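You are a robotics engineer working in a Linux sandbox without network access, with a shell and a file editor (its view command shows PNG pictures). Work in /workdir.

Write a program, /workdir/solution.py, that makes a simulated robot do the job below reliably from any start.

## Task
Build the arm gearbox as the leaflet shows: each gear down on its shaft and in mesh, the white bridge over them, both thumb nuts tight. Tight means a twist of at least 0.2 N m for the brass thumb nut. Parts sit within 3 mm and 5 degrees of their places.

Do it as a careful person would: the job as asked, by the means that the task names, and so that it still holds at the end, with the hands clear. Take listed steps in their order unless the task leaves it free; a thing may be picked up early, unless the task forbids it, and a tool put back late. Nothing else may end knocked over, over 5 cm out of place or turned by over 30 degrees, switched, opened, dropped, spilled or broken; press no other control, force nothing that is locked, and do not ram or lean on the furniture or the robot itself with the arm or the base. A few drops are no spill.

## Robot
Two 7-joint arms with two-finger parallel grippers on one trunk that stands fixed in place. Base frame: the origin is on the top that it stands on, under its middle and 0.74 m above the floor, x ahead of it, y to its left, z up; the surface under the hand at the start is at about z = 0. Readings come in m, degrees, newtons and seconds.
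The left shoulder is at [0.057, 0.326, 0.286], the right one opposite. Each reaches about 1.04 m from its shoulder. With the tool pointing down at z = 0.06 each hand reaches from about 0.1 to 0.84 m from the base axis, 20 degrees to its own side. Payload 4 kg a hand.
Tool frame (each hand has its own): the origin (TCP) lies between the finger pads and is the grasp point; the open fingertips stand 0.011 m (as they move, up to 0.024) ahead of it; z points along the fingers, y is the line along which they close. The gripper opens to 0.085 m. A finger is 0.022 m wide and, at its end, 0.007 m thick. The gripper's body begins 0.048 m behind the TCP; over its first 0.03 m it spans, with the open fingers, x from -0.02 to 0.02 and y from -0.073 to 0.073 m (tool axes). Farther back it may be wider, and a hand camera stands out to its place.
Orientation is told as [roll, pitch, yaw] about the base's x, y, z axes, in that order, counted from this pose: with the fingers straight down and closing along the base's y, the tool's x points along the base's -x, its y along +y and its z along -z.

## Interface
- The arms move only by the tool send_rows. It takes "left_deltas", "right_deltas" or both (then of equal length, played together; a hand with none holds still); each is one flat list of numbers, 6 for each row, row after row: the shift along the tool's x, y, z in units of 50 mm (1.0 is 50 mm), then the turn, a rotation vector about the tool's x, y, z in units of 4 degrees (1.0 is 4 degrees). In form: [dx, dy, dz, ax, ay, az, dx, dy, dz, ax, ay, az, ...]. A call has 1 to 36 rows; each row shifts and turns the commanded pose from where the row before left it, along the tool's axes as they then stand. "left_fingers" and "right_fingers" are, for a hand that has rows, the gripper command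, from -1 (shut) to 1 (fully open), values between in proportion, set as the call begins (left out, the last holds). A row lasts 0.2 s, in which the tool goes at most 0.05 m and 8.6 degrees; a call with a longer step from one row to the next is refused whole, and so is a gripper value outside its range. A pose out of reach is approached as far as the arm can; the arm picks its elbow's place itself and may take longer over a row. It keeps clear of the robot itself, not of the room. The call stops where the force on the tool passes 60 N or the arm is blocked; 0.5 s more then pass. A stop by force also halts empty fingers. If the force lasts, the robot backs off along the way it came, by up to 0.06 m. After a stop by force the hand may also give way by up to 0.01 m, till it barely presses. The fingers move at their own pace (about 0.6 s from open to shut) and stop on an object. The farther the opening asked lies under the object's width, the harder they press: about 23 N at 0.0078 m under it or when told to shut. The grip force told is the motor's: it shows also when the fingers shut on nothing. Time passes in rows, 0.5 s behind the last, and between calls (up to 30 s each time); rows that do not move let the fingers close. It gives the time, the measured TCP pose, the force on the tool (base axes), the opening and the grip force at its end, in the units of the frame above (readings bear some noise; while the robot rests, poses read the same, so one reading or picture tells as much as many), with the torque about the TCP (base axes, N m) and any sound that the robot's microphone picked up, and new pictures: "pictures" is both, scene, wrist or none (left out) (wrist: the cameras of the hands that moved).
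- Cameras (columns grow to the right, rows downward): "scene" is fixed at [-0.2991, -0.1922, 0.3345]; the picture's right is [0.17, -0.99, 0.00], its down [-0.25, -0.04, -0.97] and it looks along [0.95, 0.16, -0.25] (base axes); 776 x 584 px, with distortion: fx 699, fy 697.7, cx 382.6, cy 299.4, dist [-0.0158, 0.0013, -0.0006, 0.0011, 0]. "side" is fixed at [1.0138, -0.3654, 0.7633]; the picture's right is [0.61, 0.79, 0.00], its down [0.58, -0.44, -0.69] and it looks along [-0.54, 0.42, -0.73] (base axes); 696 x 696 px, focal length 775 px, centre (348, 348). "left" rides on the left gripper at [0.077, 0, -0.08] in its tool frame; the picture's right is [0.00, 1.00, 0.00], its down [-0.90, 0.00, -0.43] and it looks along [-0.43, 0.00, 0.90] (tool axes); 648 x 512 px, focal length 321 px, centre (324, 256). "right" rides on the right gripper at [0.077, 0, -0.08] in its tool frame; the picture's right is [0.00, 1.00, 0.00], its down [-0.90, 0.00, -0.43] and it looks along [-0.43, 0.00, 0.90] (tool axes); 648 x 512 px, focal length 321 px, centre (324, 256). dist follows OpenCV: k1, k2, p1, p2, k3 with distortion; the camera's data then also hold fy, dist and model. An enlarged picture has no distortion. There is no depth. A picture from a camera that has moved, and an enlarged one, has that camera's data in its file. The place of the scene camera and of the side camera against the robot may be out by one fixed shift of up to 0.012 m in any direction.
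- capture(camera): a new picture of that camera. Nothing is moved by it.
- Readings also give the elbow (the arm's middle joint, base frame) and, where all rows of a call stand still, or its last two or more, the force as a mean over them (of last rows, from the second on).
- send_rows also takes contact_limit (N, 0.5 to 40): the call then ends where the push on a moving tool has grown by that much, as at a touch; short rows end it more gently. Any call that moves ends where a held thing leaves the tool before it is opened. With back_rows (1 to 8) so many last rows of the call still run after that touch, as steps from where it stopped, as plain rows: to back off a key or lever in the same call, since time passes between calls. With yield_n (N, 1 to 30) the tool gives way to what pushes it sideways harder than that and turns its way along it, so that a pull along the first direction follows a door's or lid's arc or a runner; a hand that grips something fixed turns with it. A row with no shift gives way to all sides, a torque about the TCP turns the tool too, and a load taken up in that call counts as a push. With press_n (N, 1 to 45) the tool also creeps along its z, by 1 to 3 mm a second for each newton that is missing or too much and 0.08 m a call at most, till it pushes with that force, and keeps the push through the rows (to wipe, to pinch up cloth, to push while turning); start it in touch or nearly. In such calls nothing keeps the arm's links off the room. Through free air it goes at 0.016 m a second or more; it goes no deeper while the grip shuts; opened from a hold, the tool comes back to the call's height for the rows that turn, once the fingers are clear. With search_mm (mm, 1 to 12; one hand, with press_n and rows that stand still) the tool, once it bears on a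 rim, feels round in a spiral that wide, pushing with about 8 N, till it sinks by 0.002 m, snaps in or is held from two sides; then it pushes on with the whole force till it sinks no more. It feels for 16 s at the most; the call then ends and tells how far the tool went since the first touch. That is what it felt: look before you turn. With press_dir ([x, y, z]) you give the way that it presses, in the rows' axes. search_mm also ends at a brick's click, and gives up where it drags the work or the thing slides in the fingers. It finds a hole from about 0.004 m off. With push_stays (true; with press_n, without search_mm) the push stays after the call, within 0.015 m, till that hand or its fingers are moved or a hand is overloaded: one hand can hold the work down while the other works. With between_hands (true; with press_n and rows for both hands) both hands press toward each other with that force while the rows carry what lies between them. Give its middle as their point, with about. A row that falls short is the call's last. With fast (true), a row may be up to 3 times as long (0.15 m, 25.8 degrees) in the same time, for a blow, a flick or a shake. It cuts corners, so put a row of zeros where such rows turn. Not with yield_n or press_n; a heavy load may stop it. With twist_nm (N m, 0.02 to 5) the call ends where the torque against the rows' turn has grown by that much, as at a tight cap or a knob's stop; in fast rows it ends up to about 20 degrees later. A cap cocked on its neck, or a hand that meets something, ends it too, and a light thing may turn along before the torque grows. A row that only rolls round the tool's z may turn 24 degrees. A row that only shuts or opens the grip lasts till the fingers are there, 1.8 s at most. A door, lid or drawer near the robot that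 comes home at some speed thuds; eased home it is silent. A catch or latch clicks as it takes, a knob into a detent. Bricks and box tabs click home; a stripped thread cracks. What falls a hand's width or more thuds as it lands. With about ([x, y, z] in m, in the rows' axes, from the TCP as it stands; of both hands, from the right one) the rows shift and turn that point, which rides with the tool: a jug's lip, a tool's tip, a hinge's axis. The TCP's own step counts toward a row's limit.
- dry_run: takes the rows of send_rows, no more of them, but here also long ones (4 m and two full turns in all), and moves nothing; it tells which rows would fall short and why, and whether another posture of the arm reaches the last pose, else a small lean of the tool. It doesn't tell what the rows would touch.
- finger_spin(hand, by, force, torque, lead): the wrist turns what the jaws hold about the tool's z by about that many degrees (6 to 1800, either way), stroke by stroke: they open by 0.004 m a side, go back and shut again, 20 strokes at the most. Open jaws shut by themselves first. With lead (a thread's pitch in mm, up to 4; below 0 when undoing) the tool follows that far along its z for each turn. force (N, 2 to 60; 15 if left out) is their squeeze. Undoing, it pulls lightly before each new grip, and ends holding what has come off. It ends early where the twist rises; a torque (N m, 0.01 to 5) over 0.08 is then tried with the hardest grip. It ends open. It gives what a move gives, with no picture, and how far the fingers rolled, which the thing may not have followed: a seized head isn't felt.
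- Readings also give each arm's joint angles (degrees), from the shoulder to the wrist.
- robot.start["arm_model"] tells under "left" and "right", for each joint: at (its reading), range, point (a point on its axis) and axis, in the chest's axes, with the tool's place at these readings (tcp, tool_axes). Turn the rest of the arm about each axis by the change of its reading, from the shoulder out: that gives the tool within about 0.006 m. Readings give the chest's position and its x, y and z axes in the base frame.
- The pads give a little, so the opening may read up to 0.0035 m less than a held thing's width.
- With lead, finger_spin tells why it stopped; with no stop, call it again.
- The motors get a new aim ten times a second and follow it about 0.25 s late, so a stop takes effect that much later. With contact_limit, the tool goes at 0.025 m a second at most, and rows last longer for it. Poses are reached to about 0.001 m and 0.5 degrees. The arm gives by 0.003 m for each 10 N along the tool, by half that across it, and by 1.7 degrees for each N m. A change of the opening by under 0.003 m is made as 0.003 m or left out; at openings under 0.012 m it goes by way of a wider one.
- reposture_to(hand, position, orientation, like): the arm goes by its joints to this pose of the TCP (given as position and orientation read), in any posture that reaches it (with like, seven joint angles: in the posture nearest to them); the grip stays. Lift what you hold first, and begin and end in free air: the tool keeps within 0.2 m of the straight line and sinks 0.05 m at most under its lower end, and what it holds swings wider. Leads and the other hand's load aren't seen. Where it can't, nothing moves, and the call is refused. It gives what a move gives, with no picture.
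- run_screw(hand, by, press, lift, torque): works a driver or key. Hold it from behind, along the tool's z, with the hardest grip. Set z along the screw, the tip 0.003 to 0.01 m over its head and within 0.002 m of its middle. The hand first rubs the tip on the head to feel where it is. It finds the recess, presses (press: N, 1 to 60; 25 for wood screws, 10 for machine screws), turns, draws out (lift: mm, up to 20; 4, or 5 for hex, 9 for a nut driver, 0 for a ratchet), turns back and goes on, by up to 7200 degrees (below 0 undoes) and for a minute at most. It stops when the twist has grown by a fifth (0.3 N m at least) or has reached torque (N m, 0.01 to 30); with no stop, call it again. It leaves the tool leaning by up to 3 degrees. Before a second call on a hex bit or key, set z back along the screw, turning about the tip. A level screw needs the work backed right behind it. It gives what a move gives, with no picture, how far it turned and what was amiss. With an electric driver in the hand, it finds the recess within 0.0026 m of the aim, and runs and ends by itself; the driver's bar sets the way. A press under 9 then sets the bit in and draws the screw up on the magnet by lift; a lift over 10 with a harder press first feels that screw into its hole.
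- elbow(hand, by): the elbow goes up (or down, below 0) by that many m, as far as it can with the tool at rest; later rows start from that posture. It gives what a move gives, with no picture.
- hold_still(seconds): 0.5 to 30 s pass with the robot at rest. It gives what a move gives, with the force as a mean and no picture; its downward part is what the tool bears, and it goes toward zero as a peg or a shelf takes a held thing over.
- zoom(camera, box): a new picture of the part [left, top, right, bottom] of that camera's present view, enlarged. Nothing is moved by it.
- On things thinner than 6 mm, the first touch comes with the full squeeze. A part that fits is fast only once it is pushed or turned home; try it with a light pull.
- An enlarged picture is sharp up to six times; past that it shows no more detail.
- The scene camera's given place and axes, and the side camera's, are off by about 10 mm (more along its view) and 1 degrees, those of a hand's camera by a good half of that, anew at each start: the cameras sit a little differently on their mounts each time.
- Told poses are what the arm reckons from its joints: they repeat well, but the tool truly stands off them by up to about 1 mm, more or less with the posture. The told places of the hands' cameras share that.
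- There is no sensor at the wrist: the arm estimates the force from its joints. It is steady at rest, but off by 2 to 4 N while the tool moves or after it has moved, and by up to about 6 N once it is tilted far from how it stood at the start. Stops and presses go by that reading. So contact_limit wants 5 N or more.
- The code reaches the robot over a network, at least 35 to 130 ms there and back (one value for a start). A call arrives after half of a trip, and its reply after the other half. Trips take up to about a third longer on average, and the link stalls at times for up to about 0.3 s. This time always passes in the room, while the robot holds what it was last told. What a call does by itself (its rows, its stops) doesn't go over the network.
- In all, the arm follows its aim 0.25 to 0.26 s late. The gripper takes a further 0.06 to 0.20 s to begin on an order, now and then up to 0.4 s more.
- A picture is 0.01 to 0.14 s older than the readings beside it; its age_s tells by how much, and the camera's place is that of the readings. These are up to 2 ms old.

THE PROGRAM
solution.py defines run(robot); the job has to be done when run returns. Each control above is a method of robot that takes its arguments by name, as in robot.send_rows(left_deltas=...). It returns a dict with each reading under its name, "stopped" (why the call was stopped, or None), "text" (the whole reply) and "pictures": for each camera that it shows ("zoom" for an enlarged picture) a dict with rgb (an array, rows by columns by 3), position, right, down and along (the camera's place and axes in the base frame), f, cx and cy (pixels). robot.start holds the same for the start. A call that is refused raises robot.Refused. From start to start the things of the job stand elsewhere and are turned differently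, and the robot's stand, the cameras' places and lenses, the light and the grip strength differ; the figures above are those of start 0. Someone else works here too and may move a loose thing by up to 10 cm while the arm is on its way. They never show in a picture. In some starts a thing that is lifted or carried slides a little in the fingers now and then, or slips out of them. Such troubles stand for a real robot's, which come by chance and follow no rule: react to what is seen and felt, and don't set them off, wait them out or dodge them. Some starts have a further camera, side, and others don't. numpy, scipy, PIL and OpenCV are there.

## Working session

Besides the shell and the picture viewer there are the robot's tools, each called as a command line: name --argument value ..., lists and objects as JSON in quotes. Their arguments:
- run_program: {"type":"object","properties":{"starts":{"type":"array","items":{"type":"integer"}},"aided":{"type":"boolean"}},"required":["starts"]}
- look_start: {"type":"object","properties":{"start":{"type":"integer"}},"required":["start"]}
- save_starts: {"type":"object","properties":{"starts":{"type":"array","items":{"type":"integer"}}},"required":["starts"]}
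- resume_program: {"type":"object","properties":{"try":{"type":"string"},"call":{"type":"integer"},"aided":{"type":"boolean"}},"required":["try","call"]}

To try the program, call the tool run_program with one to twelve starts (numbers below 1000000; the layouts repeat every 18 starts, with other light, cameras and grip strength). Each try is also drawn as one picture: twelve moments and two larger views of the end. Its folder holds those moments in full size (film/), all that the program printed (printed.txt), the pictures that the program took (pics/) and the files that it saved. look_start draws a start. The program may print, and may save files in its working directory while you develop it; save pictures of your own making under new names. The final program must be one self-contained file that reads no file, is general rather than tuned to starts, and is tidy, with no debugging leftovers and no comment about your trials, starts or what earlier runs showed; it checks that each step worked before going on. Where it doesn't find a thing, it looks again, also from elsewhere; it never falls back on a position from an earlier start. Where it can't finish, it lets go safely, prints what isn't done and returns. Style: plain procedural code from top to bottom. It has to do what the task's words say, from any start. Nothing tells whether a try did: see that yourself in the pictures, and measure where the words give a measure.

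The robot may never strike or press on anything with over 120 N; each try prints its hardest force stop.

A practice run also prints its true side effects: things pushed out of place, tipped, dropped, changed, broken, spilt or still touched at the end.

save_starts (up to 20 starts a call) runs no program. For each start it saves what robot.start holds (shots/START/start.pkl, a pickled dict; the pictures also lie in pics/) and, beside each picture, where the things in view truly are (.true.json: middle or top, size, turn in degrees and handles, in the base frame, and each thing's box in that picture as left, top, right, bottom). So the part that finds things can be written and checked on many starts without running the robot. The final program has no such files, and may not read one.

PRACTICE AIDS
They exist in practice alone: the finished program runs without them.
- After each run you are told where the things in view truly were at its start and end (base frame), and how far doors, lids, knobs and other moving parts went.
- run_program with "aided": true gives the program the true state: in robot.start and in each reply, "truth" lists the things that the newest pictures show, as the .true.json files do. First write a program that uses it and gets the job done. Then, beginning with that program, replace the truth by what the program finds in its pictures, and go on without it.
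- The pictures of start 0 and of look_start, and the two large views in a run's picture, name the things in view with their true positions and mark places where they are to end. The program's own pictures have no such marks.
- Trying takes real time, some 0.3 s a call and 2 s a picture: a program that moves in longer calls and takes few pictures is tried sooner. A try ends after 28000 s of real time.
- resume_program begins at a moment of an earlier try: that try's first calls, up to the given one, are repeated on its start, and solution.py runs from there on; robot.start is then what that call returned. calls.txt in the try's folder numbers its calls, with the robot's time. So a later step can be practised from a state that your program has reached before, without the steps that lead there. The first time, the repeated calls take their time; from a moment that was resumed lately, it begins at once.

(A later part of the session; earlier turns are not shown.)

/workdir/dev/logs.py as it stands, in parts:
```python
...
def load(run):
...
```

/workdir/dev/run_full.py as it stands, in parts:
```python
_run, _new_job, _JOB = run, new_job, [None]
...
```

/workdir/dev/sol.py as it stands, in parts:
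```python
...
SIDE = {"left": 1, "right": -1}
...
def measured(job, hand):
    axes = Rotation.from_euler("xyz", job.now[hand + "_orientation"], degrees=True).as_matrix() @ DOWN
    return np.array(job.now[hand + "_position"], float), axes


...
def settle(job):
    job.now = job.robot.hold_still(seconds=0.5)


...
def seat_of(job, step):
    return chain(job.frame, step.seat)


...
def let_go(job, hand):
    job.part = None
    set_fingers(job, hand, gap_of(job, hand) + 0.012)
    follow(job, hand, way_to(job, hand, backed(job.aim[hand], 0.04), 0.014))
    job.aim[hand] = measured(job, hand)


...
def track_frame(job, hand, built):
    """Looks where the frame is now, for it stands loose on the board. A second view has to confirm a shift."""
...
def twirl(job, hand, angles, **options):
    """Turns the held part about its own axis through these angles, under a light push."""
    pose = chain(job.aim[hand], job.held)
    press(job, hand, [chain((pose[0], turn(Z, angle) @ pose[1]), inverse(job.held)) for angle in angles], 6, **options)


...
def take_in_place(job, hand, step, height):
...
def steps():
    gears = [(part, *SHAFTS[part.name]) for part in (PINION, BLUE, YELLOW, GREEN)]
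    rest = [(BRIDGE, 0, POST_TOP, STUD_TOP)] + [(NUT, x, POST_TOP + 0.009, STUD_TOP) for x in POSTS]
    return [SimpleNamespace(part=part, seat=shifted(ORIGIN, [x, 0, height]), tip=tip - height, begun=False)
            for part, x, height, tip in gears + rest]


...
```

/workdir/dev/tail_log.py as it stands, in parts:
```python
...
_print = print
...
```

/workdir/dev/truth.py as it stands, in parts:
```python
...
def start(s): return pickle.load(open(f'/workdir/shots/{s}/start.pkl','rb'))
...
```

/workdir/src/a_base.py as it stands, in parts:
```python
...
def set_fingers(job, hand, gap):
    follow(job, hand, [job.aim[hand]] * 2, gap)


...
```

run_program --starts '[1008,1009,1010,1011,1012,1013,1014,1015,1016,1017,1018,1019]'

```text
start 1008: the program ran to its end; ended at 1150 s after 493 calls; force stops 0; side effects: none; picture: runs/029_start1008/film.png
truly, at the start (base frame, m): motor pinion middle [0.699, -0.119, 0.019], turned 94.0 degrees; blue double gear middle [0.422, -0.127, 0.019], turned -27.0 degrees; yellow double gear middle [0.575, 0.124, 0.019], turned -127.0 degrees; output gear middle [0.186, -0.048, 0.019], turned -31.0 degrees; shaft bridge middle [0.755, 0.07, 0.025], turned 0.0 degrees; brass thumb nut middle [0.406, 0.077, 0.017], turned -105.0 degrees; brass thumb nut middle [0.285, 0.07, 0.017], turned 0.0 degrees; gearbox leaflet middle [0.527, 0.304, 0.133], turned 2.0 degrees; gearbox frame middle [0.53, -0.03, 0.065], turned 0.0 degrees; gearbox board middle [0.53, 0.0, 0.01], turned 0.0 degrees
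truly, at the end (base frame, m): motor pinion middle [0.478, -0.03, 0.074], turned 104.0 degrees; blue double gear middle [0.513, -0.03, 0.074], turned -57.0 degrees; yellow double gear middle [0.547, -0.03, 0.084], turned 175.0 degrees; output gear middle [0.581, -0.031, 0.093], turned -91.0 degrees; shaft bridge middle [0.53, -0.03, 0.107], turned -1.0 degrees; brass thumb nut middle [0.438, -0.03, 0.119], turned -80.0 degrees; brass thumb nut middle [0.622, -0.031, 0.119], turned -6.0 degrees; gearbox leaflet middle [0.527, 0.304, 0.133], turned 2.0 degrees
[486] The gearbox is built and both thumb nuts are tight.

start 1009: the program ran to its end; ended at 1280 s after 552 calls; force stops 0; side effects: none; picture: runs/029_start1009/film.png
truly, at the start (base frame, m): motor pinion middle [0.231, -0.25, 0.019], turned 15.0 degrees; blue double gear middle [0.232, 0.415, 0.019], turned 30.0 degrees; yellow double gear middle [0.299, -0.086, 0.019], turned -84.0 degrees; output gear middle [0.344, 0.402, 0.019], turned 41.0 degrees; shaft bridge middle [0.37, -0.155, 0.025], turned -90.0 degrees; brass thumb nut middle [0.422, 0.085, 0.017], turned -142.0 degrees; brass thumb nut middle [0.457, 0.337, 0.012], turned -58.0 degrees; gearbox leaflet middle [0.606, 0.057, 0.133], turned -90.0 degrees; gearbox frame middle [0.27, 0.07, 0.065], turned -90.0 degrees; gearbox board middle [0.3, 0.07, 0.01], turned -90.0 degrees
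truly, at the end (base frame, m): motor pinion middle [0.271, 0.122, 0.074], turned -171.0 degrees; blue double gear middle [0.271, 0.088, 0.074], turned -130.0 degrees; yellow double gear middle [0.27, 0.054, 0.084], turned -31.0 degrees; output gear middle [0.27, 0.019, 0.093], turned -69.0 degrees; shaft bridge middle [0.27, 0.071, 0.107], turned -91.0 degrees; brass thumb nut middle [0.271, 0.163, 0.119], turned -129.0 degrees; brass thumb nut middle [0.269, -0.021, 0.119], turned -169.0 degrees; gearbox frame middle [0.27, 0.071, 0.065], turned -91.0 degrees; gearbox board middle [0.3, 0.07, 0.01], turned -90.0 degrees
[545] The gearbox is built and both thumb nuts are tight.

start 1010: the program ran to its end; ended at 1215 s after 523 calls; force stops 0; side effects: none; picture: runs/029_start1010/film.png
truly, at the start (base frame, m): motor pinion middle [0.269, -0.257, 0.019], turned 124.0 degrees; blue double gear middle [0.259, 0.215, 0.019], turned 85.0 degrees; yellow double gear middle [0.415, -0.048, 0.019], turned -178.0 degrees; output gear middle [0.385, 0.239, 0.019], turned 135.0 degrees; shaft bridge middle [0.42, -0.305, 0.025], turned -90.0 degrees; brass thumb nut middle [0.472, -0.015, 0.017], turned -179.0 degrees; brass thumb nut middle [0.478, 0.167, 0.017], turned -92.0 degrees; gearbox leaflet middle [0.65, -0.068, 0.133], turned -92.0 degrees; gearbox frame middle [0.32, -0.08, 0.065], turned -90.0 degrees; gearbox board middle [0.35, -0.08, 0.01], turned -90.0 degrees
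truly, at the end (base frame, m): motor pinion middle [0.32, -0.027, 0.074], turned 127.0 degrees; blue double gear middle [0.32, -0.062, 0.074], turned 57.0 degrees; yellow double gear middle [0.32, -0.096, 0.084], turned 136.0 degrees; output gear middle [0.32, -0.13, 0.093], turned 69.0 degrees; shaft bridge middle [0.32, -0.079, 0.107], turned -90.0 degrees; brass thumb nut middle [0.32, 0.013, 0.119], turned -135.0 degrees; brass thumb nut middle [0.32, -0.171, 0.119], turned -94.0 degrees; gearbox frame middle [0.32, -0.079, 0.065], turned -90.0 degrees; gearbox board middle [0.35, -0.08, 0.01], turned -90.0 degrees
[515] The gearbox is built and both thumb nuts are tight.

start 1011: the program ran to its end; ended at 1436 s after 638 calls; force stops 0; side effects: none; picture: runs/029_start1011/film.png
truly, at the start (base frame, m): motor pinion middle [0.136, 0.122, 0.009], turned -127.0 degrees; blue double gear middle [0.139, 0.034, 0.016], turned -25.0 degrees; yellow double gear middle [0.446, 0.028, 0.019], turned -10.0 degrees; output gear middle [0.275, 0.404, 0.019], turned -84.0 degrees; shaft bridge middle [0.37, -0.155, 0.025], turned -90.0 degrees; brass thumb nut middle [0.448, 0.107, 0.017], turned -61.0 degrees; brass thumb nut middle [0.381, 0.329, 0.017], turned 78.0 degrees; gearbox frame middle [0.27, 0.07, 0.065], turned -90.0 degrees; gearbox leaflet middle [0.6, 0.032, 0.133], turned -88.0 degrees; gearbox board middle [0.3, 0.07, 0.01], turned -90.0 degrees
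truly, at the end (base frame, m): motor pinion middle [0.27, 0.123, 0.074], turned -19.0 degrees; blue double gear middle [0.269, 0.089, 0.074], turned -164.0 degrees; yellow double gear middle [0.269, 0.054, 0.084], turned -32.0 degrees; output gear middle [0.268, 0.02, 0.093], turned 157.0 degrees; shaft bridge middle [0.269, 0.071, 0.107], turned -91.0 degrees; brass thumb nut middle [0.27, 0.164, 0.119], turned -22.0 degrees; brass thumb nut middle [0.268, -0.02, 0.119], turned 52.0 degrees; gearbox frame middle [0.269, 0.072, 0.065], turned -91.0 degrees; gearbox board middle [0.3, 0.07, 0.01], turned -90.0 degrees
[631] The gearbox is built and both thumb nuts are tight.

start 1012: the program ran to its end; ended at 1163 s after 513 calls; force stops 0; side effects: none; picture: runs/029_start1012/film.png
truly, at the start (base frame, m): motor pinion middle [0.66, -0.171, 0.009], turned -74.0 degrees; blue double gear middle [0.558, -0.127, 0.019], turned -147.0 degrees; yellow double gear middle [0.595, 0.064, 0.019], turned 105.0 degrees; output gear middle [0.188, 0.068, 0.019], turned 160.0 degrees; shaft bridge middle [0.755, 0.07, 0.025], turned 0.0 degrees; brass thumb nut middle [0.532, 0.077, 0.017], turned -167.0 degrees; brass thumb nut middle [0.298, 0.141, 0.017], turned 11.0 degrees; gearbox frame middle [0.53, -0.03, 0.065], turned 0.0 degrees; gearbox leaflet middle [0.513, 0.301, 0.133], turned 3.0 degrees; gearbox board middle [0.53, 0.0, 0.01], turned 0.0 degrees
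truly, at the end (base frame, m): motor pinion middle [0.478, -0.031, 0.074], turned 17.0 degrees; blue double gear middle [0.512, -0.031, 0.074], turned 128.0 degrees; yellow double gear middle [0.547, -0.03, 0.084], turned 95.0 degrees; output gear middle [0.581, -0.03, 0.093], turned 82.0 degrees; shaft bridge middle [0.529, -0.031, 0.107], turned 0.0 degrees; brass thumb nut middle [0.438, -0.031, 0.119], turned -156.0 degrees; brass thumb nut middle [0.622, -0.03, 0.119], turned -6.0 degrees; gearbox leaflet middle [0.513, 0.301, 0.133], turned 3.0 degrees
[330] TROUBLE the right hand did not get there (stopped in row 1 (right hand): the held thing left the tool; the commanded pose is now the measured one)
[506] The gearbox is built and both thumb nuts are tight.

start 1013: the program ran to its end; ended at 1192 s after 512 calls; force stops 0; side effects: none; picture: runs/029_start1013/film.png
truly, at the start (base frame, m): motor pinion middle [0.692, -0.167, 0.009], turned 80.0 degrees; blue double gear middle [0.389, -0.145, 0.019], turned 147.0 degrees; yellow double gear middle [0.685, 0.017, 0.019], turned 98.0 degrees; output gear middle [0.203, 0.083, 0.019], turned 97.0 degrees; shaft bridge middle [0.755, 0.07, 0.025], turned 0.0 degrees; brass thumb nut middle [0.518, 0.047, 0.017], turned 91.0 degrees; brass thumb nut middle [0.269, 0.141, 0.017], turned 79.0 degrees; gearbox leaflet middle [0.531, 0.306, 0.133], turned -3.0 degrees; gearbox frame middle [0.53, -0.03, 0.065], turned 0.0 degrees; gearbox board middle [0.53, 0.0, 0.01], turned 0.0 degrees
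truly, at the end (base frame, m): motor pinion middle [0.478, -0.029, 0.074], turned 161.0 degrees; blue double gear middle [0.512, -0.029, 0.074], turned 68.0 degrees; yellow double gear middle [0.547, -0.03, 0.084], turned 134.0 degrees; output gear middle [0.581, -0.03, 0.093], turned 20.0 degrees; shaft bridge middle [0.529, -0.03, 0.107], turned -1.0 degrees; brass thumb nut middle [0.438, -0.029, 0.119], turned 57.0 degrees; brass thumb nut middle [0.622, -0.031, 0.119], turned 75.0 degrees; gearbox leaflet middle [0.531, 0.306, 0.133], turned -3.0 degrees
[49] TROUBLE the pinion has moved
[505] The gearbox is built and both thumb nuts are tight.

start 1014: the program ran to its end; ended at 1251 s after 578 calls; force stops 0; side effects: none; picture: runs/029_start1014/film.png
truly, at the start (base frame, m): motor pinion middle [0.138, -0.068, 0.014], turned -14.0 degrees; blue double gear middle [0.157, 0.164, 0.019], turned 69.0 degrees; yellow double gear middle [0.4, -0.075, 0.019], turned -32.0 degrees; output gear middle [0.351, 0.262, 0.019], turned 92.0 degrees; shaft bridge middle [0.37, -0.305, 0.025], turned -90.0 degrees; brass thumb nut middle [0.344, -0.165, 0.017], turned 3.0 degrees; brass thumb nut middle [0.46, 0.167, 0.01], turned -48.0 degrees; gearbox leaflet middle [0.606, -0.021, 0.133], turned -88.0 degrees; gearbox frame middle [0.27, -0.08, 0.065], turned -90.0 degrees; gearbox board middle [0.3, -0.08, 0.01], turned -90.0 degrees
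truly, at the end (base frame, m): motor pinion middle [0.274, -0.024, 0.074], turned 121.0 degrees; blue double gear middle [0.276, -0.058, 0.074], turned -23.0 degrees; yellow double gear middle [0.277, -0.092, 0.084], turned -54.0 degrees; output gear middle [0.278, -0.127, 0.093], turned 18.0 degrees; shaft bridge middle [0.277, -0.076, 0.107], turned -88.0 degrees; brass thumb nut middle [0.273, 0.017, 0.119], turned 113.0 degrees; brass thumb nut middle [0.28, -0.167, 0.119], turned 106.0 degrees; blue t-shirt middle [0.316, 0.657, 0.032], its own corners (two of the hem, then the upper outer ends) [[0.295, 0.631, 0.001], [0.303, 0.694, 0.001], [0.294, 0.747, 0.001], [0.355, 0.622, 0.001]], the middle of its top edge [0.328, 0.677, 0.058], 18% lying open; gearbox frame middle [0.276, -0.075, 0.065], turned -88.0 degrees; gearbox board middle [0.3, -0.08, 0.01], turned -90.0 degrees
[185] TROUBLE the yellow gear has moved
[570] The gearbox is built and both thumb nuts are tight.

start 1015: the program ran to its end; ended at 1256 s after 572 calls; force stops 0; side effects: none; picture: runs/029_start1015/film.png
truly, at the start (base frame, m): motor pinion middle [0.275, -0.328, 0.019], turned -80.0 degrees; blue double gear middle [0.185, 0.107, 0.015], turned -129.0 degrees; yellow double gear middle [0.33, -0.22, 0.019], turned -90.0 degrees; output gear middle [0.291, 0.298, 0.019], turned 159.0 degrees; shaft bridge middle [0.42, -0.255, 0.025], turned -90.0 degrees; brass thumb nut middle [0.435, 0.03, 0.017], turned 177.0 degrees; brass thumb nut middle [0.49, 0.227, 0.017], turned 167.0 degrees; gearbox leaflet middle [0.661, 0.07, 0.133], turned -91.0 degrees; gearbox frame middle [0.32, -0.03, 0.065], turned -90.0 degrees; gearbox board middle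 [0.35, -0.03, 0.01], turned -90.0 degrees
truly, at the end (base frame, m): motor pinion middle [0.321, 0.022, 0.074], turned 160.0 degrees; blue double gear middle [0.321, -0.013, 0.074], turned 151.0 degrees; yellow double gear middle [0.321, -0.047, 0.084], turned 3.0 degrees; output gear middle [0.321, -0.081, 0.093], turned 99.0 degrees; shaft bridge middle [0.321, -0.03, 0.107], turned -90.0 degrees; brass thumb nut middle [0.32, 0.062, 0.119], turned -121.0 degrees; brass thumb nut middle [0.321, -0.122, 0.119], turned 151.0 degrees
[76] TROUBLE the right hand did not get there (stopped in row 1 (right hand): the held thing left the tool; the commanded pose is now the measured one)
[227] TROUBLE the fingers missed the green gear
[564] The gearbox is built and both thumb nuts are tight.

start 1016: the program ran to its end; ended at 1365 s after 566 calls; force stops 0; side effects: none; picture: runs/029_start1016/film.png
truly, at the start (base frame, m): motor pinion middle [0.265, -0.351, 0.013], turned -146.0 degrees; blue double gear middle [0.178, -0.055, 0.014], turned -176.0 degrees; yellow double gear middle [0.425, 0.137, 0.019], turned 39.0 degrees; output gear middle [0.432, 0.35, 0.019], turned 26.0 degrees; shaft bridge middle [0.42, -0.205, 0.025], turned -90.0 degrees; brass thumb nut middle [0.435, -0.011, 0.017], turned 164.0 degrees; brass thumb nut middle [0.456, 0.273, 0.017], turned -105.0 degrees; gearbox leaflet middle [0.658, -0.011, 0.133], turned -87.0 degrees; gearbox frame middle [0.32, 0.02, 0.065], turned -90.0 degrees; gearbox board middle [0.35, 0.02, 0.01], turned -90.0 degrees
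truly, at the end (base frame, m): motor pinion middle [0.32, 0.073, 0.074], turned -113.0 degrees; blue double gear middle [0.321, 0.038, 0.074], turned 177.0 degrees; yellow double gear middle [0.321, 0.004, 0.084], turned 112.0 degrees; output gear middle [0.321, -0.031, 0.093], turned -67.0 degrees; shaft bridge middle [0.321, 0.021, 0.107], turned -89.0 degrees; brass thumb nut middle [0.32, 0.113, 0.119], turned -160.0 degrees; brass thumb nut middle [0.322, -0.071, 0.119], turned -126.0 degrees
[559] The gearbox is built and both thumb nuts are tight.

start 1017: the program ran to its end; ended at 1399 s after 665 calls; force stops 0; side effects: none; picture: runs/029_start1017/film.png
truly, at the start (base frame, m): motor pinion middle [0.197, -0.186, 0.019], turned 68.0 degrees; blue double gear middle [0.177, -0.088, 0.019], turned -6.0 degrees; yellow double gear middle [0.378, -0.068, 0.019], turned -166.0 degrees; output gear middle [0.244, 0.301, 0.019], turned -9.0 degrees; shaft bridge middle [0.37, -0.255, 0.025], turned -90.0 degrees; brass thumb nut middle [0.46, 0.049, 0.011], turned 27.0 degrees; brass thumb nut middle [0.441, 0.218, 0.017], turned -55.0 degrees; gearbox leaflet middle [0.605, 0.01, 0.133], turned -87.0 degrees; gearbox frame middle [0.27, -0.03, 0.065], turned -90.0 degrees; gearbox board middle [0.3, -0.03, 0.01], turned -90.0 degrees
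truly, at the end (base frame, m): motor pinion middle [0.27, 0.022, 0.074], turned 70.0 degrees; blue double gear middle [0.27, -0.013, 0.074], turned -6.0 degrees; yellow double gear middle [0.27, -0.047, 0.084], turned -126.0 degrees; output gear middle [0.27, -0.081, 0.093], turned -74.0 degrees; shaft bridge middle [0.27, -0.03, 0.107], turned -90.0 degrees; brass thumb nut middle [0.271, 0.062, 0.119], turned -19.0 degrees; brass thumb nut middle [0.27, -0.122, 0.119], turned -60.0 degrees; blue t-shirt middle [0.317, 0.707, 0.032], its own corners (two of the hem, then the upper outer ends) [[0.295, 0.681, 0.001], [0.304, 0.744, 0.001], [0.294, 0.797, 0.001], [0.356, 0.672, 0.001]], the middle of its top edge [0.328, 0.727, 0.058], 18% lying open
[76] TROUBLE the fingers missed the pinion
[338] TROUBLE the right hand did not get there (stopped in row 2 (right hand): the held thing left the tool; the commanded pose is now the measured one)
[407] TROUBLE the right hand did not get there (stopped (right hand): the held thing left the tool; the commanded pose is now the measured one)
[657] The gearbox is built and both thumb nuts are tight.

start 1018: the program ran to its end; ended at 1329 s after 533 calls; force stops 0; side effects: none; picture: runs/029_start1018/film.png
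truly, at the start (base frame, m): motor pinion middle [0.683, -0.125, 0.019], turned 1.0 degrees; blue double gear middle [0.402, -0.121, 0.019], turned -99.0 degrees; yellow double gear middle [0.634, 0.146, 0.019], turned 22.0 degrees; output gear middle [0.269, 0.047, 0.019], turned 167.0 degrees; shaft bridge middle [0.755, 0.07, 0.025], turned 0.0 degrees; brass thumb nut middle [0.543, 0.148, 0.017], turned 167.0 degrees; brass thumb nut middle [0.285, 0.125, 0.017], turned -163.0 degrees; gearbox leaflet middle [0.55, 0.304, 0.133], turned -4.0 degrees; gearbox frame middle [0.53, -0.03, 0.065], turned 0.0 degrees; gearbox board middle [0.53, 0.0, 0.01], turned 0.0 degrees
truly, at the end (base frame, m): motor pinion middle [0.478, -0.03, 0.074], turned 135.0 degrees; blue double gear middle [0.512, -0.03, 0.074], turned 170.0 degrees; yellow double gear middle [0.547, -0.031, 0.084], turned -13.0 degrees; output gear middle [0.581, -0.031, 0.093], turned 111.0 degrees; shaft bridge middle [0.529, -0.031, 0.107], turned 0.0 degrees; brass thumb nut middle [0.438, -0.03, 0.119], turned 140.0 degrees; brass thumb nut middle [0.622, -0.031, 0.119], turned 173.0 degrees; gearbox leaflet middle [0.55, 0.304, 0.133], turned -4.0 degrees
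[130] TROUBLE the yellow gear has moved
[526] The gearbox is built and both thumb nuts are tight.

start 1019: the program ran to its end; ended at 1179 s after 544 calls; force stops 0; side effects: none; picture: runs/029_start1019/film.png
truly, at the start (base frame, m): motor pinion middle [0.67, -0.13, 0.019], turned 157.0 degrees; blue double gear middle [0.389, -0.154, 0.018], turned -151.0 degrees; yellow double gear middle [0.644, 0.133, 0.019], turned 30.0 degrees; output gear middle [0.196, 0.044, 0.019], turned -9.0 degrees; shaft bridge middle [0.755, 0.07, 0.025], turned 0.0 degrees; brass thumb nut middle [0.403, 0.13, 0.017], turned -117.0 degrees; brass thumb nut middle [0.299, 0.102, 0.017], turned 168.0 degrees; gearbox leaflet middle [0.46, 0.303, 0.133], turned -3.0 degrees; gearbox frame middle [0.53, -0.03, 0.065], turned 0.0 degrees; gearbox board middle [0.53, 0.0, 0.01], turned 0.0 degrees
truly, at the end (base frame, m): motor pinion middle [0.479, -0.029, 0.074], turned 179.0 degrees; blue double gear middle [0.513, -0.029, 0.074], turned -178.0 degrees; yellow double gear middle [0.547, -0.029, 0.084], turned -30.0 degrees; output gear middle [0.582, -0.029, 0.093], turned -76.0 degrees; shaft bridge middle [0.53, -0.029, 0.107], turned 0.0 degrees; brass thumb nut middle [0.439, -0.029, 0.119], turned -74.0 degrees; brass thumb nut middle [0.623, -0.029, 0.119], turned -175.0 degrees; gearbox leaflet middle [0.46, 0.303, 0.133], turned -3.0 degrees
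[56] TROUBLE the right hand did not get there (stopped (right hand): the held thing left the tool; the commanded pose is now the measured one)
[290] TROUBLE the right hand did not get there (stopped (right hand): the held thing left the tool; the commanded pose is now the measured one)
[536] The gearbox is built and both thumb nuts are tight.
```

```bash
cd /workdir/dev; python3 stats.py 029 | cut -c1-330; grep -n "frame moved\|is in place" ../runs/029_start1014/trace.txt | cut -c1-100
```

```text
029_start1008 cal 64 track 26  search -1,-0,0 -1,-1,0 spin 900 900 900 900 234S 222S 2S 2S pull 5,-,-,18,-,5,23,- 31.0
029_start1009 cal 67 66 track 26  search spin 900 900 900 900 222S 226S 58S 2S pull 5,-,-,15,25,-,16,- 28.0
029_start1010 cal 68 72 track 26  search spin 900 900 900 900 219S 211S 2S 2S pull 11,-,11,-,-,4,4,- 28.8
029_start1011 cal 67 67 track 26 1.4/-0.0/75 1.8/-0.9/70 1.4/-0.0/75 search -0,-1,0 -2,0,-1 spin 900 900 900 900 222S 226S 2S 2S pull 12,-,11,-,6,14,6,22 36.8
029_start1012 cal 65 track 26  search spin 900 900 900 900 232S 222S 2S 2S pull -,5,21,24,-,-,-,- 29.1
029_start1013 cal 60 track 26  hand p22pi79 pre p13pi00 search spin 900 900 900 900 211S 222S 2S 2S pull -,-,-,19,-,-,-,- 27.4
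029_start1014 cal 71 67 track 27 1.2/-0.7/76 7.9/2.4/89 hand p19pi73 pre p45ye07 search 2,4,-2 spin 900 900 900 900 215S 222S 2S 1S pull 6,4,12,4,5,4,4,3 38.8
029_start1015 cal 67 71 track 26  search spin 900 900 900 900 229S 218S 11S 0S pull 7,4,-,-,8,4,4,3 41.8
029_start1016 cal 65 64 track 26  search spin 900 900 900 900 223S 219S 17S 292S pull -,24,-,-,-,-,-,- 21.9
029_start1017 cal 65 62 track 26 1.5/0.3/71 insp p56ye68 hand p99th79 search spin 900 900 900 900 216S 219S 17S 2S pull -,-,26,4,-,5,17,- 34.9 heard: thud
029_start1018 cal 67 track 28  pre p33ye54 exam p32ye72 search spin 900 900 900 900 234S 223S 1S 388 260S pull -,-,-,20,23,-,-,-,-,- 24.1
029_start1019 cal 64 track 26  search spin 900 900 900 900 221S 222S 2S 1S pull 6,4,11,4,6,24,4,12 35.7 heard: thud
66:>> p27 frame moved [-0.5  0.7  0. ] mm, 0.7 (0.70)
82:>> p29 frame moved [-0.1 -0.3  0. ] mm, 0.0 (0.68)
86:>> p30 The pinion is in place.
102:>> p37 frame moved [-0.4 -0.   0. ] mm, 0.0 (0.74)
118:>> p39 frame moved [ 0.1 -0.   0. ] mm, -0.1 (0.70)
122:>> p40 The blue gear is in place.
145:>> p53 frame moved [ 0.2 -0.1  0. ] mm, -0.0 (0.73)
161:>> p55 frame moved [-0.1  0.1  0. ] mm, -0.0 (0.70)
165:>> p56 The yellow gear is in place.
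181:>> p63 frame moved [-0.1 -0.1  0. ] mm, 0.1 (0.70)
198:>> p65 frame moved [0.1 0.1 0. ] mm, -0.1 (0.69)
202:>> p66 The green gear is in place.
220:>> p73 frame moved [ 1.2 -0.2  0. ] mm, -0.7 (0.76)
236:>> p75 frame moved [0.3 0.2 0. ] mm, -0.2 (0.79)
240:>> p76 The bridge is in place.
253:>> p83 frame moved [-0.  0.  0.] mm, -0.0 (0.78)
267:>> p85 frame moved [-4.8  6.3  0. ] mm, 2.4 (0.89)
269:>> p86 frame moved [-0.4 -0.2  0. ] mm, 0.2 (0.84)
282:>> p88 frame moved [0.4 0.  0. ] mm, -0.0 (0.85)
296:>> p90 frame moved [-0.5  0.2  0. ] mm, 0.1 (0.82)
300:>> p91 The thumb nut is in place.
318:>> p98 frame moved [-1.2  0.   0. ] mm, 0.8 (0.78)
331:>> p100 frame moved [0.2 0.4 0. ] mm, -0.1 (0.97)
345:>> p102 frame moved [ 0.4 -0.6  0. ] mm, -0.2 (0.97)
358:>> p104 frame moved [-0.1  0.5  0. ] mm, 0.1 (0.93)
362:>> p105 The thumb nut is in place.
364:>> p106 frame moved [-0.1 -0.3  0. ] mm, 0.0 (0.89)
375:>> p107 frame moved [-0.1  0.   0. ] mm, -0.1 (0.95)
387:>> p108 frame moved [0.3 0.  0. ] mm, -0.0 (0.95)
398:>> p109 frame moved [-0.   0.2  0. ] mm, 0.0 (0.97)
410:>> p110 frame moved [ 0.1 -0.1  0. ] mm, -0.0 (0.97)
421:>> p111 frame moved [ 0.1 -0.2  0. ] mm, -0.0 (0.93)
433:>> p112 frame moved [-0.   0.4  0. ] mm, 0.1 (0.97)
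444:>> p113 frame moved [ 0.  -0.2  0. ] mm, -0.0 (0.95)
```

View /workdir/runs/029_start1014/film.png

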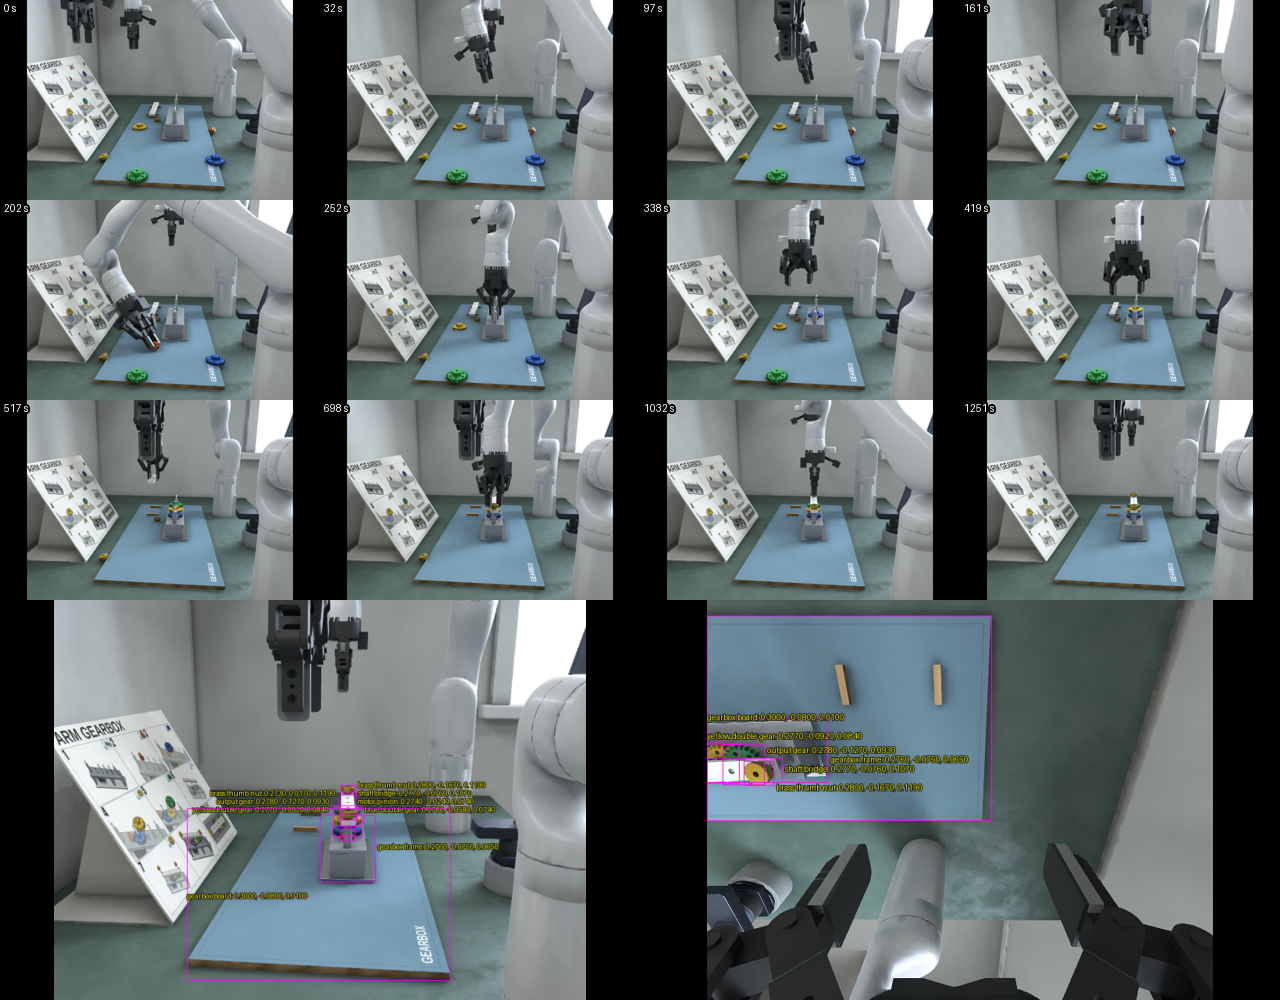

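```bash
cd /workdir/dev; sed -n 253,267p ../runs/029_start1014/trace.txt | sed 's/ q\[[^]]*\]//' | cut -c1-420; echo; grep -n "finger_spin\|twist_nm" ../runs/029_start1018/trace.txt | sed 's/ q\[[^]]*\]//; s/{[^}]*}//' | tail -15 | cut -c1-400
```

```text
>> p83 frame moved [-0.  0.  0.] mm, -0.0 (0.78)
#344 p83 t=591.9 reposture_to right {} at [0.2688, 0.0126, 0.1797] [-0.2, -5.9, -45.7] F[-0.2, -0.7, 1.0] T[0.25, -0.07, -0.11] gap 0.0269 38.6 
#345 p83 t=592.7 send_rows right {} at [0.2694, 0.0117, 0.1717] [-0.3, -5.9, -45.7] F[0.1, -0.5, -0.1] T[0.15, -0.14, -0.04] gap 0.0269 38.1 
>> p84 thumb nut in the fingers: slid [-0.  -0.   0.1] mm, turned [ 0.  0. -0.] (0.93)
#348 p84 t=594.8 send_rows right {} at [0.2694, 0.013, 0.159] [-0.2, -5.9, -45.7] F[-0.1, 1.5, -0.1] T[-0.21, -0.14, -0.11] gap 0.0269 38.9 
#349 p84 t=597.1 send_rows right {'contact_limit': 6.0} at [0.2692, 0.013, 0.1472] [-0.3, -5.9, -45.7] F[-0.8, 1.2, 1.2] T[-0.15, -0.09, 0.04] gap 0.0269 38.7 ["stopped in row 9 (right hand): the force on the tool changed by as much as was asked; the commanded pose now lies on the row's line, as far along as the tool got"]
>> p84 thumb nut held at [-0.4 -0.1  8. ]
#350 p84 t=607.2 send_rows right {'press_n': 7, 'press_dir': [0.10225015635976949, 0.0025343057775259387, 0.9947554889612974], 'search_mm': 3} at [0.2707, 0.0175, 0.1455] [0.4, -6.1, -47.1] F[0.1, 5.8, -2.0] T[-0.19, -0.07, -0.02] gap 0.0269 38.7 ['the right tool went since the first touch: [0.0015, 0.0045, -0.002]', 'stopped in row 2 (right hand): it sank and bears again, or is held from two sides; the commanded pos
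>> p84 thumb nut held at [-5.   1.6  6.3]
#351 p84 t=612.0 send_rows right {'press_n': 6, 'press_dir': [0.10626407133623321, -0.0069417320121338486, 0.9943137128189069]} at [0.275, 0.0152, 0.1449] [-0.1, -5.9, 163.0] F[-1.2, 4.3, 6.2] T[0.18, 0.01, -0.09] gap 0.0269 38.6 
#352 p84 t=613.5 send_rows right {'right_fingers': -0.08470588235294119} at [0.275, 0.0152, 0.1448] [-0.1, -5.9, 163.0] F[-0.1, -0.1, 0.9] T[0.07, -0.05, -0.1] gap 0.0388 0.0 
#353 p84 t=614.6 send_rows right {} at [0.2787, 0.0112, 0.1822] [0.3, -5.7, 162.5] F[-0.1, 0.3, 0.7] T[0.02, -0.17, -0.11] gap 0.0388 0.2 
#354 p84 t=616.0 send_rows right {'right_fingers': 1.0} at [0.2788, 0.0114, 0.1822] [0.5, -6.0, 162.5] F[-0.3, 0.6, -0.1] T[-0.06, -0.23, -0.02] gap 0.0848 0.0 
#355 p84 t=618.1 reposture_to right {} at [0.23, -0.0808, 0.1839] [0.2, -0.2, 179.6] F[-1.4, -0.5, 0.8] T[0.17, -0.23, -0.02] gap 0.0848 0.0 
>> p85 frame moved [-4.8  6.3  0. ] mm, 2.4 (0.89)

322:#411 p93 t=947.3 finger_spin right  at [0.4374, -0.0305, 0.1409] [0.1, -0.2, 99.0] F[-0.2, -0.4, -0.2] T[-0.08, -0.25, 0.19] gap 0.0396 0.0 ['fingers rolled: 234.0', 'strokes: 3', 'stopped: the twist at the wrist rose to the torque asked for']
333:#423 p94 t=975.8 send_rows right  at [0.4372, -0.0312, 0.1361] [0.1, 0.2, -148.7] F[0.7, 0.5, 5.4] T[-0.28, 0.01, 0.43] gap 0.0264 24.1 
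334:#424 p94 t=981.6 send_rows right  at [0.4367, -0.0303, 0.1364] [0.2, -0.2, 135.9] F[-2.0, 2.5, 5.7] T[-0.17, -0.17, 0.39] gap 0.026 23.5 
345:#436 p95 t=1030.0 finger_spin right  at [0.6219, -0.0304, 0.141] [0.1, -0.1, 115.0] F[-0.3, -0.9, -0.2] T[0.01, -0.17, 0.3] gap 0.0396 0.1 ['fingers rolled: 223.0', 'strokes: 4', 'stopped: the twist at the wrist rose to the torque asked for']
356:#448 p96 t=1057.4 send_rows right  at [0.6212, -0.031, 0.1363] [-0.2, 0.2, -149.6] F[0.0, -0.3, 6.9] T[-0.17, -0.1, 0.2] gap 0.0264 23.4 
357:#449 p96 t=1064.8 send_rows right  at [0.6229, -0.0311, 0.1364] [0.1, 0.3, 156.9] F[1.0, 0.4, 1.4] T[-0.22, -0.16, 0.33] gap 0.0264 23.1 ['stopped in row 20 (right hand): the torque grew by the amount asked; the commanded pose is now the measured one']
368:#461 p97 t=1094.1 finger_spin right  at [0.4376, -0.0314, 0.1407] [0.1, -0.1, -78.5] F[-1.3, -2.3, -0.1] T[0.1, -0.37, 0.27] gap 0.0396 0.0 ['fingers rolled: 1.0', 'strokes: 2', 'stopped: the twist at the wrist rose to the torque asked for']
379:#473 p98 t=1114.0 send_rows right  at [0.4382, -0.0306, 0.1363] [0.1, 0.0, -138.2] F[0.7, -1.9, 1.2] T[-0.14, -0.2, 0.35] gap 0.0264 23.6 ['stopped in row 23 (right hand): the torque grew by the amount asked; the commanded pose is now the measured one']
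380:#474 p98 t=1120.1 send_rows right  at [0.4384, -0.0312, 0.1363] [-0.1, 0.1, 147.0] F[-1.2, -2.4, 6.9] T[-0.16, -0.36, 0.45] gap 0.0268 24.3 
391:#486 p99 t=1205.5 finger_spin right  at [0.6212, -0.0312, 0.1404] [-0.1, -0.5, -139.3] F[-0.4, -0.3, 0.5] T[-0.26, -0.19, 0.22] gap 0.0404 0.0 ['fingers rolled: 388.0', 'strokes: 9']
402:#498 p100 t=1229.0 send_rows right  at [0.6207, -0.0314, 0.1362] [0.0, -0.1, -149.2] F[-0.6, -2.0, 5.4] T[-0.19, -0.06, 0.45] gap 0.0268 23.5 
403:#499 p100 t=1234.8 send_rows right  at [0.6217, -0.0315, 0.1362] [-0.2, -0.1, 135.4] F[1.2, 0.1, 7.2] T[-0.44, -0.19, 0.35] gap 0.0268 23.1 
414:#511 p101 t=1284.0 finger_spin right  at [0.6217, -0.0314, 0.1416] [0.0, -0.3, -161.4] F[-1.6, 1.1, -1.2] T[-0.35, -0.24, 0.16] gap 0.0408 0.0 ['fingers rolled: 260.0', 'strokes: 4', 'stopped: the twist at the wrist rose to the torque asked for']
425:#523 p102 t=1306.7 send_rows right  at [0.6211, -0.0319, 0.1362] [-0.1, 0.2, -149.7] F[-3.3, -2.3, 8.8] T[-0.17, -0.46, 0.35] gap 0.0268 23.8 
426:#524 p102 t=1315.3 send_rows right  at [0.6222, -0.032, 0.1365] [-0.1, 0.5, 134.9] F[1.8, -3.0, 4.2] T[0.1, -0.37, 0.25] gap 0.0264 23.4 
```

```bash
cd /workdir/dev; grep -n "finger_spin\|twist_nm" ../runs/029_start1016/trace.txt | sed 's/ q\[[^]]*\]//; s/{[^}]*}//' | tail -12 | cut -c1-330
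```

```text
362:#469 p103 t=1099.1 finger_spin left  at [0.3201, 0.112, 0.1403] [-0.1, 0.1, 37.5] F[0.2, 0.8, 0.3] T[0.14, -0.1, 0.01] gap 0.0395 0.1 ['fingers rolled: 223.0', 'strokes: 3', 'stopped: the twist at the wrist rose to the torque asked for']
373:#481 p104 t=1128.5 send_rows left  at [0.3203, 0.1125, 0.1358] [-0.2, 0.1, 135.8] F[2.6, 2.6, 3.6] T[0.06, -0.12, 0.04] gap 0.027 21.9 
374:#482 p104 t=1137.2 send_rows left  at [0.3201, 0.112, 0.1357] [-0.1, 0.3, 70.8] F[3.5, -1.0, 0.8] T[0.34, 0.14, 0.0] gap 0.0262 21.8 ['stopped in row 24 (left hand): the torque grew by the amount asked; the commanded pose is now the measured one']
385:#494 p105 t=1175.2 finger_spin left  at [0.3212, -0.0713, 0.1413] [-0.2, 0.0, 9.9] F[0.7, 1.1, 0.6] T[-0.01, -0.14, -0.07] gap 0.0403 0.0 ['fingers rolled: 219.0', 'strokes: 3', 'stopped: the twist at the wrist rose to the torque asked for']
396:#506 p106 t=1203.6 send_rows left  at [0.3214, -0.0718, 0.136] [-0.1, 0.1, 121.3] F[0.0, -1.1, 5.6] T[0.2, 0.0, 0.17] gap 0.0262 21.7 
397:#507 p106 t=1209.5 send_rows left  at [0.3213, -0.0714, 0.136] [0.1, 0.3, 46.3] F[0.8, 1.2, 7.4] T[0.06, 0.14, 0.25] gap 0.0258 21.2 
408:#519 p107 t=1241.3 finger_spin left  at [0.3184, 0.1117, 0.1402] [-0.3, 0.0, -168.1] F[0.5, 0.8, 0.6] T[0.13, -0.13, 0.1] gap 0.0403 0.1 ['fingers rolled: 17.0', 'strokes: 2', 'stopped: the twist at the wrist rose to the torque asked for']
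419:#531 p108 t=1263.2 send_rows left  at [0.3199, 0.1128, 0.136] [0.0, 0.2, 136.3] F[3.0, 2.2, 3.9] T[0.15, -0.08, 0.18] gap 0.0258 21.1 
420:#532 p108 t=1271.1 send_rows left  at [0.3194, 0.1111, 0.1358] [-0.2, 0.1, 61.5] F[2.5, 0.3, 9.7] T[-0.08, 0.03, 0.3] gap 0.0262 21.6 
431:#544 p109 t=1320.4 finger_spin left  at [0.3214, -0.071, 0.1413] [-0.2, -0.4, 74.3] F[1.5, 0.9, 0.3] T[0.06, 0.1, 0.03] gap 0.0395 0.1 ['fingers rolled: 292.0', 'strokes: 4', 'stopped: the twist at the wrist rose to the torque asked for']
442:#556 p110 t=1345.1 send_rows left  at [0.3209, -0.0713, 0.136] [0.0, -0.3, 121.4] F[-3.0, 0.2, 4.1] T[0.2, -0.16, 0.27] gap 0.027 22.4 
443:#557 p110 t=1351.0 send_rows left  at [0.321, -0.072, 0.1361] [-0.3, -0.1, 46.2] F[-1.5, -1.1, 5.5] T[0.11, 0.14, 0.12] gap 0.027 21.8 
```

```bash
cd /workdir; grep -h -A0 "thumb nut held at" runs/029*/trace.txt | awk '{print $NF=="]"?$(NF-1):$NF}' | tr -d ']' | tr '\n' ' '; echo; sed -n 355,362p runs/029_start1016/trace.txt | cut -c1-170; cat > dev/mk_resume.py <<'EOF'
import pickle,sys,glob,base64
sys.path.insert(0,'/workdir/dev')
from sol import *
d=pickle.load(open(f'/workdir/runs/{sys.argv[1]}/log.pkl','rb'))['job']
st=pickle.load(open('/workdir/shots/0/start.pkl','rb'))
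import json
lens={}
for h in SIDE:
    f=sorted(glob.glob(f'/workdir/runs/{sys.argv[1]}/pics/*_{h}.json'))
    log=pickle.load(open(f'/workdir/runs/{sys.argv[1]}/log.pkl','rb'))['log']
    p=([l['pic'] for l in log if l['cam']==h and l['tag']=='look_around']+[st['pictures'][h]])[0]
    lens[h]=SimpleNamespace(f=p['f'],size=np.array([648,512]),centre=np.array([p['cx'],p['cy']])-.5)
d['lens']=lens
s=''.join(open(f).read() for f in sorted(glob.glob('/workdir/src/*.py')))+open('/workdir/dev/tail_log.py').read()+open('/workdir/dev/run_full.py').read()
s+=f'''
import base64
def restored(robot, built):
    job = SimpleNamespace(**_pickle.loads(base64.b64decode({base64.b64encode(pickle.dumps(d))!r})))
    job.robot, job.now, job.part, job.loose, job.built = robot, robot.start, None, [], steps()[:built]
    settle(job); job.aim = {{h: measured(job, h) for h in SIDE}}; _JOB[0] = job
    return job
'''+open(sys.argv[2]).read()
open('/workdir/solution.py','w').write(s)
EOF
cat > dev/x_tight.py <<'EOF'
def _run(robot):
    job = restored(robot, 7); hand = job.working = 'left'; step = job.built[5]
    def ang():
        t = robot.capture(camera='scene')['truth']
        n = min([x for x in t if 'nut' in x['name']], key=lambda x: np.linalg.norm(np.array(x['centre']) - seat_of(job, step)[0]))
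        f = [x for x in t if 'frame' in x['name']]
        return n['yaw'] - (f[0]['yaw'] if f else 0)
    _print('start', ang())
    for tq in (0.04, 0.1, 0.15, 0.2, 0.25):
        track_frame(job, hand, job.built); take_in_place(job, hand, step, 0.001)
        job.now = robot.finger_spin(hand=hand, by=900, force=15, torque=tq, lead=1.0); job.aim[hand] = measured(job, hand)
        t = [l[:70] for l in job.now['text'].split('\n') if l.startswith(('fingers', 'stopped'))]
        let_go(job, hand); _print(tq, t, ang())
    for k in range(2):
        track_frame(job, hand, job.built); take_in_place(job, hand, step, 0)
        for _ in range(2):
            twirl(job, hand, np.linspace(0, -75, 26), twist_nm=0.45); _print('pull', job.now['stopped'] and job.now['stopped'][:20], job.now[hand + '_wrist_torque'], ang())
        let_go(job, hand); _print(ang())
EOF
python3 dev/mk_resume.py 029_start1016 dev/x_tight.py; grep -n "is in place" -B2 runs/029_start1016/trace.txt | tail -3 | cut -c1-150
```

```text
6.1 6.1 -- 6.3 6.3 -- 5.9 5.9 -- 6.2 6.2 -- 6. 6. -- 5.9 5.9 -- 6. 6. -- 6.3 6.3 -- 5.8 5.8 -- 6.2 6.2 -- 5.9 5.9 -- 6. 6. -- 8. -- 6.3 -- 6.3 6.3 -- 6.2 6.2 -- 6.2 6.2 -- 6. 6. -- 6.2 6.2 -- 5.8 5.8 -- 6.1 6.1 -- 6.1 6.1 -- 6.1 6.1 -- 6. 6. -- 6. 6. 
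#461 p102 t=1072.5 reposture_to left {} at [0.2802, 0.0197, 0.1836] [0.0, 0.0, -179.5] F[1.5, -0.6, 1.1] T[0.32, 0.08, 0.02] gap 0.0851 0.0 q[54, 18, -1, 110, 0, 52, -55]
>> p103 frame moved [-0.1  0.1  0. ] mm, 0.0 (0.92)
#464 p103 t=1075.5 reposture_to left {} at [0.3193, 0.1129, 0.18] [0.1, -0.2, -149.5] F[0.9, -0.6, 0.9] T[0.26, 0.0, -0.13] gap 0.0851 0.1 q[39, 14, 0, 117, 0, 49, -70] 
#465 p103 t=1076.4 send_rows left {} at [0.3191, 0.1124, 0.178] [-0.2, 0.0, -149.5] F[0.6, -0.9, 1.3] T[0.21, 0.07, -0.01] gap 0.0851 0.2 q[40, 14, 0, 117, 0, 49, -70] 
#466 p103 t=1077.9 send_rows left {'left_fingers': -0.04705882352941182} at [0.3193, 0.1123, 0.1615] [-0.1, 0.1, -149.5] F[0.9, 0.2, 1.1] T[0.18, -0.03, 0.0] gap 0.0403 0
#467 p103 t=1079.8 send_rows left {'contact_limit': 6.0} at [0.3196, 0.112, 0.1406] [-0.2, 0.0, -149.5] F[0.6, -0.4, 1.3] T[0.13, 0.03, 0.13] gap 0.0403 0.1 q[40, 18, 0, 
#468 p103 t=1081.2 send_rows left {'left_fingers': -1.0} at [0.3199, 0.1118, 0.1409] [-0.1, 0.1, -149.5] F[1.7, -1.6, 1.2] T[0.22, 0.12, 0.1] gap 0.0262 21.8 q[40, 18, 0,
#469 p103 t=1099.1 finger_spin left {'by': 900, 'force': 15, 'torque': 0.25, 'lead': 1.0} at [0.3201, 0.112, 0.1403] [-0.1, 0.1, 37.5] F[0.2, 0.8, 0.3] T[0.14, -0.1, 0.01
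352-#458 p101 t=1069.3 send_rows left {} at [0.3211, -0.0715, 0.1777] [-0.2, -0.2, -164.2] F[0.2, 1.1, 1.6] T[0.04, -0.06, -0.01] gap 0.0851 0.1 q[57,
353->> p102 thumb nut inspected: [ 0.2 -0.2  0.8] mm (0.82)
354:>> p102 The thumb nut is in place.
```

resume_program --try "029_start1016" --call 460 --aided true

```text
start 1016: the program ran to its end; ended at 1280 s after 98 calls; force stops 0; side effects: none; picture: runs/030_start1016/film.png
truly, at the start (base frame, m): motor pinion middle [0.265, -0.351, 0.013], turned -146.0 degrees; blue double gear middle [0.178, -0.055, 0.014], turned -176.0 degrees; yellow double gear middle [0.425, 0.137, 0.019], turned 39.0 degrees; output gear middle [0.432, 0.35, 0.019], turned 26.0 degrees; shaft bridge middle [0.42, -0.205, 0.025], turned -90.0 degrees; brass thumb nut middle [0.435, -0.011, 0.017], turned 164.0 degrees; brass thumb nut middle [0.456, 0.273, 0.017], turned -105.0 degrees; gearbox leaflet middle [0.658, -0.011, 0.133], turned -87.0 degrees; gearbox frame middle [0.32, 0.02, 0.065], turned -90.0 degrees; gearbox board middle [0.35, 0.02, 0.01], turned -90.0 degrees
truly, at the end (base frame, m): motor pinion middle [0.321, 0.073, 0.074], turned -113.0 degrees; blue double gear middle [0.321, 0.039, 0.074], turned 177.0 degrees; yellow double gear middle [0.322, 0.004, 0.084], turned 112.0 degrees; output gear middle [0.322, -0.03, 0.093], turned -67.0 degrees; shaft bridge middle [0.321, 0.021, 0.108], turned -89.0 degrees; brass thumb nut middle [0.32, 0.113, 0.119], turned -164.0 degrees; brass thumb nut middle [0.322, -0.07, 0.12], turned 136.0 degrees; gearbox frame middle [0.321, 0.021, 0.065], turned -89.0 degrees; gearbox board middle [0.35, 0.02, 0.01], turned -90.0 degrees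; gearbox leaflet middle [0.658, -0.011, 0.133], turned -87.0 degrees
start 193.0
0.04 ['fingers rolled: 18.0', 'stopped: the twist at the wrist rose to the torque asked for'] 176.0
0.1 ['fingers rolled: 172.0', 'stopped: the twist at the wrist rose to the torque asked for'] -29.0
0.15 ['fingers rolled: 1.0', 'stopped: the twist at the wrist rose to the torque asked for'] -25.0
0.2 ['fingers rolled: 2.0', 'stopped: the twist at the wrist rose to the torque asked for'] -30.0
0.25 ['fingers rolled: 17.0', 'stopped: the twist at the wrist rose to the torque asked for'] -34.0
pull None [-0.13, -0.12, 0.06] -38.0
pull None [0.09, -0.13, 0.08] -61.0
-61.0
pull None [0.33, -0.03, 0.12] -61.0
pull None [0.17, 0.14, 0.1] -75.0
-75.0
```

```bash
cd /workdir; cat > dev/x_tight.py <<'EOF'
def _run(robot):
    job = restored(robot, 7); hand = job.working = min(SIDE, key=lambda h: job.aim[h][0][2]); step = job.built[5]
    def ang():
        t = robot.capture(camera='scene')['truth']
        n = min([x for x in t if 'nut' in x['name']], key=lambda x: np.linalg.norm(np.array(x['centre']) - seat_of(job, step)[0]))
        return int(n['yaw'])
    T = lambda: round(100 * job.now[hand + '_wrist_torque'][2])
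    for k in range(5):
        track_frame(job, hand, job.built); take_in_place(job, hand, step, 0.0005 * (k < 2)); o = []
        for _ in range(12):
            twirl(job, hand, np.linspace(0, -12, 5)); o.append(f'{ang()}:{T()}')
        set_fingers(job, hand, 0.04); _print(*o, 'open', T(), ang())
        let_go(job, hand)
        if max(int(x.split(':')[1]) for x in o) > 65: break
EOF
python3 dev/mk_resume.py 029_start1015 dev/x_tight.py; grep -n "is in place" -B2 runs/029_start1015/trace.txt | tail -3 | cut -c1-50
```

```text
356-#463 p102 t=1032.6 send_rows left {} at [0.321
357->> p103 thumb nut inspected: [-0.1 -0.2  1.1] 
358:>> p103 The thumb nut is in place.
```

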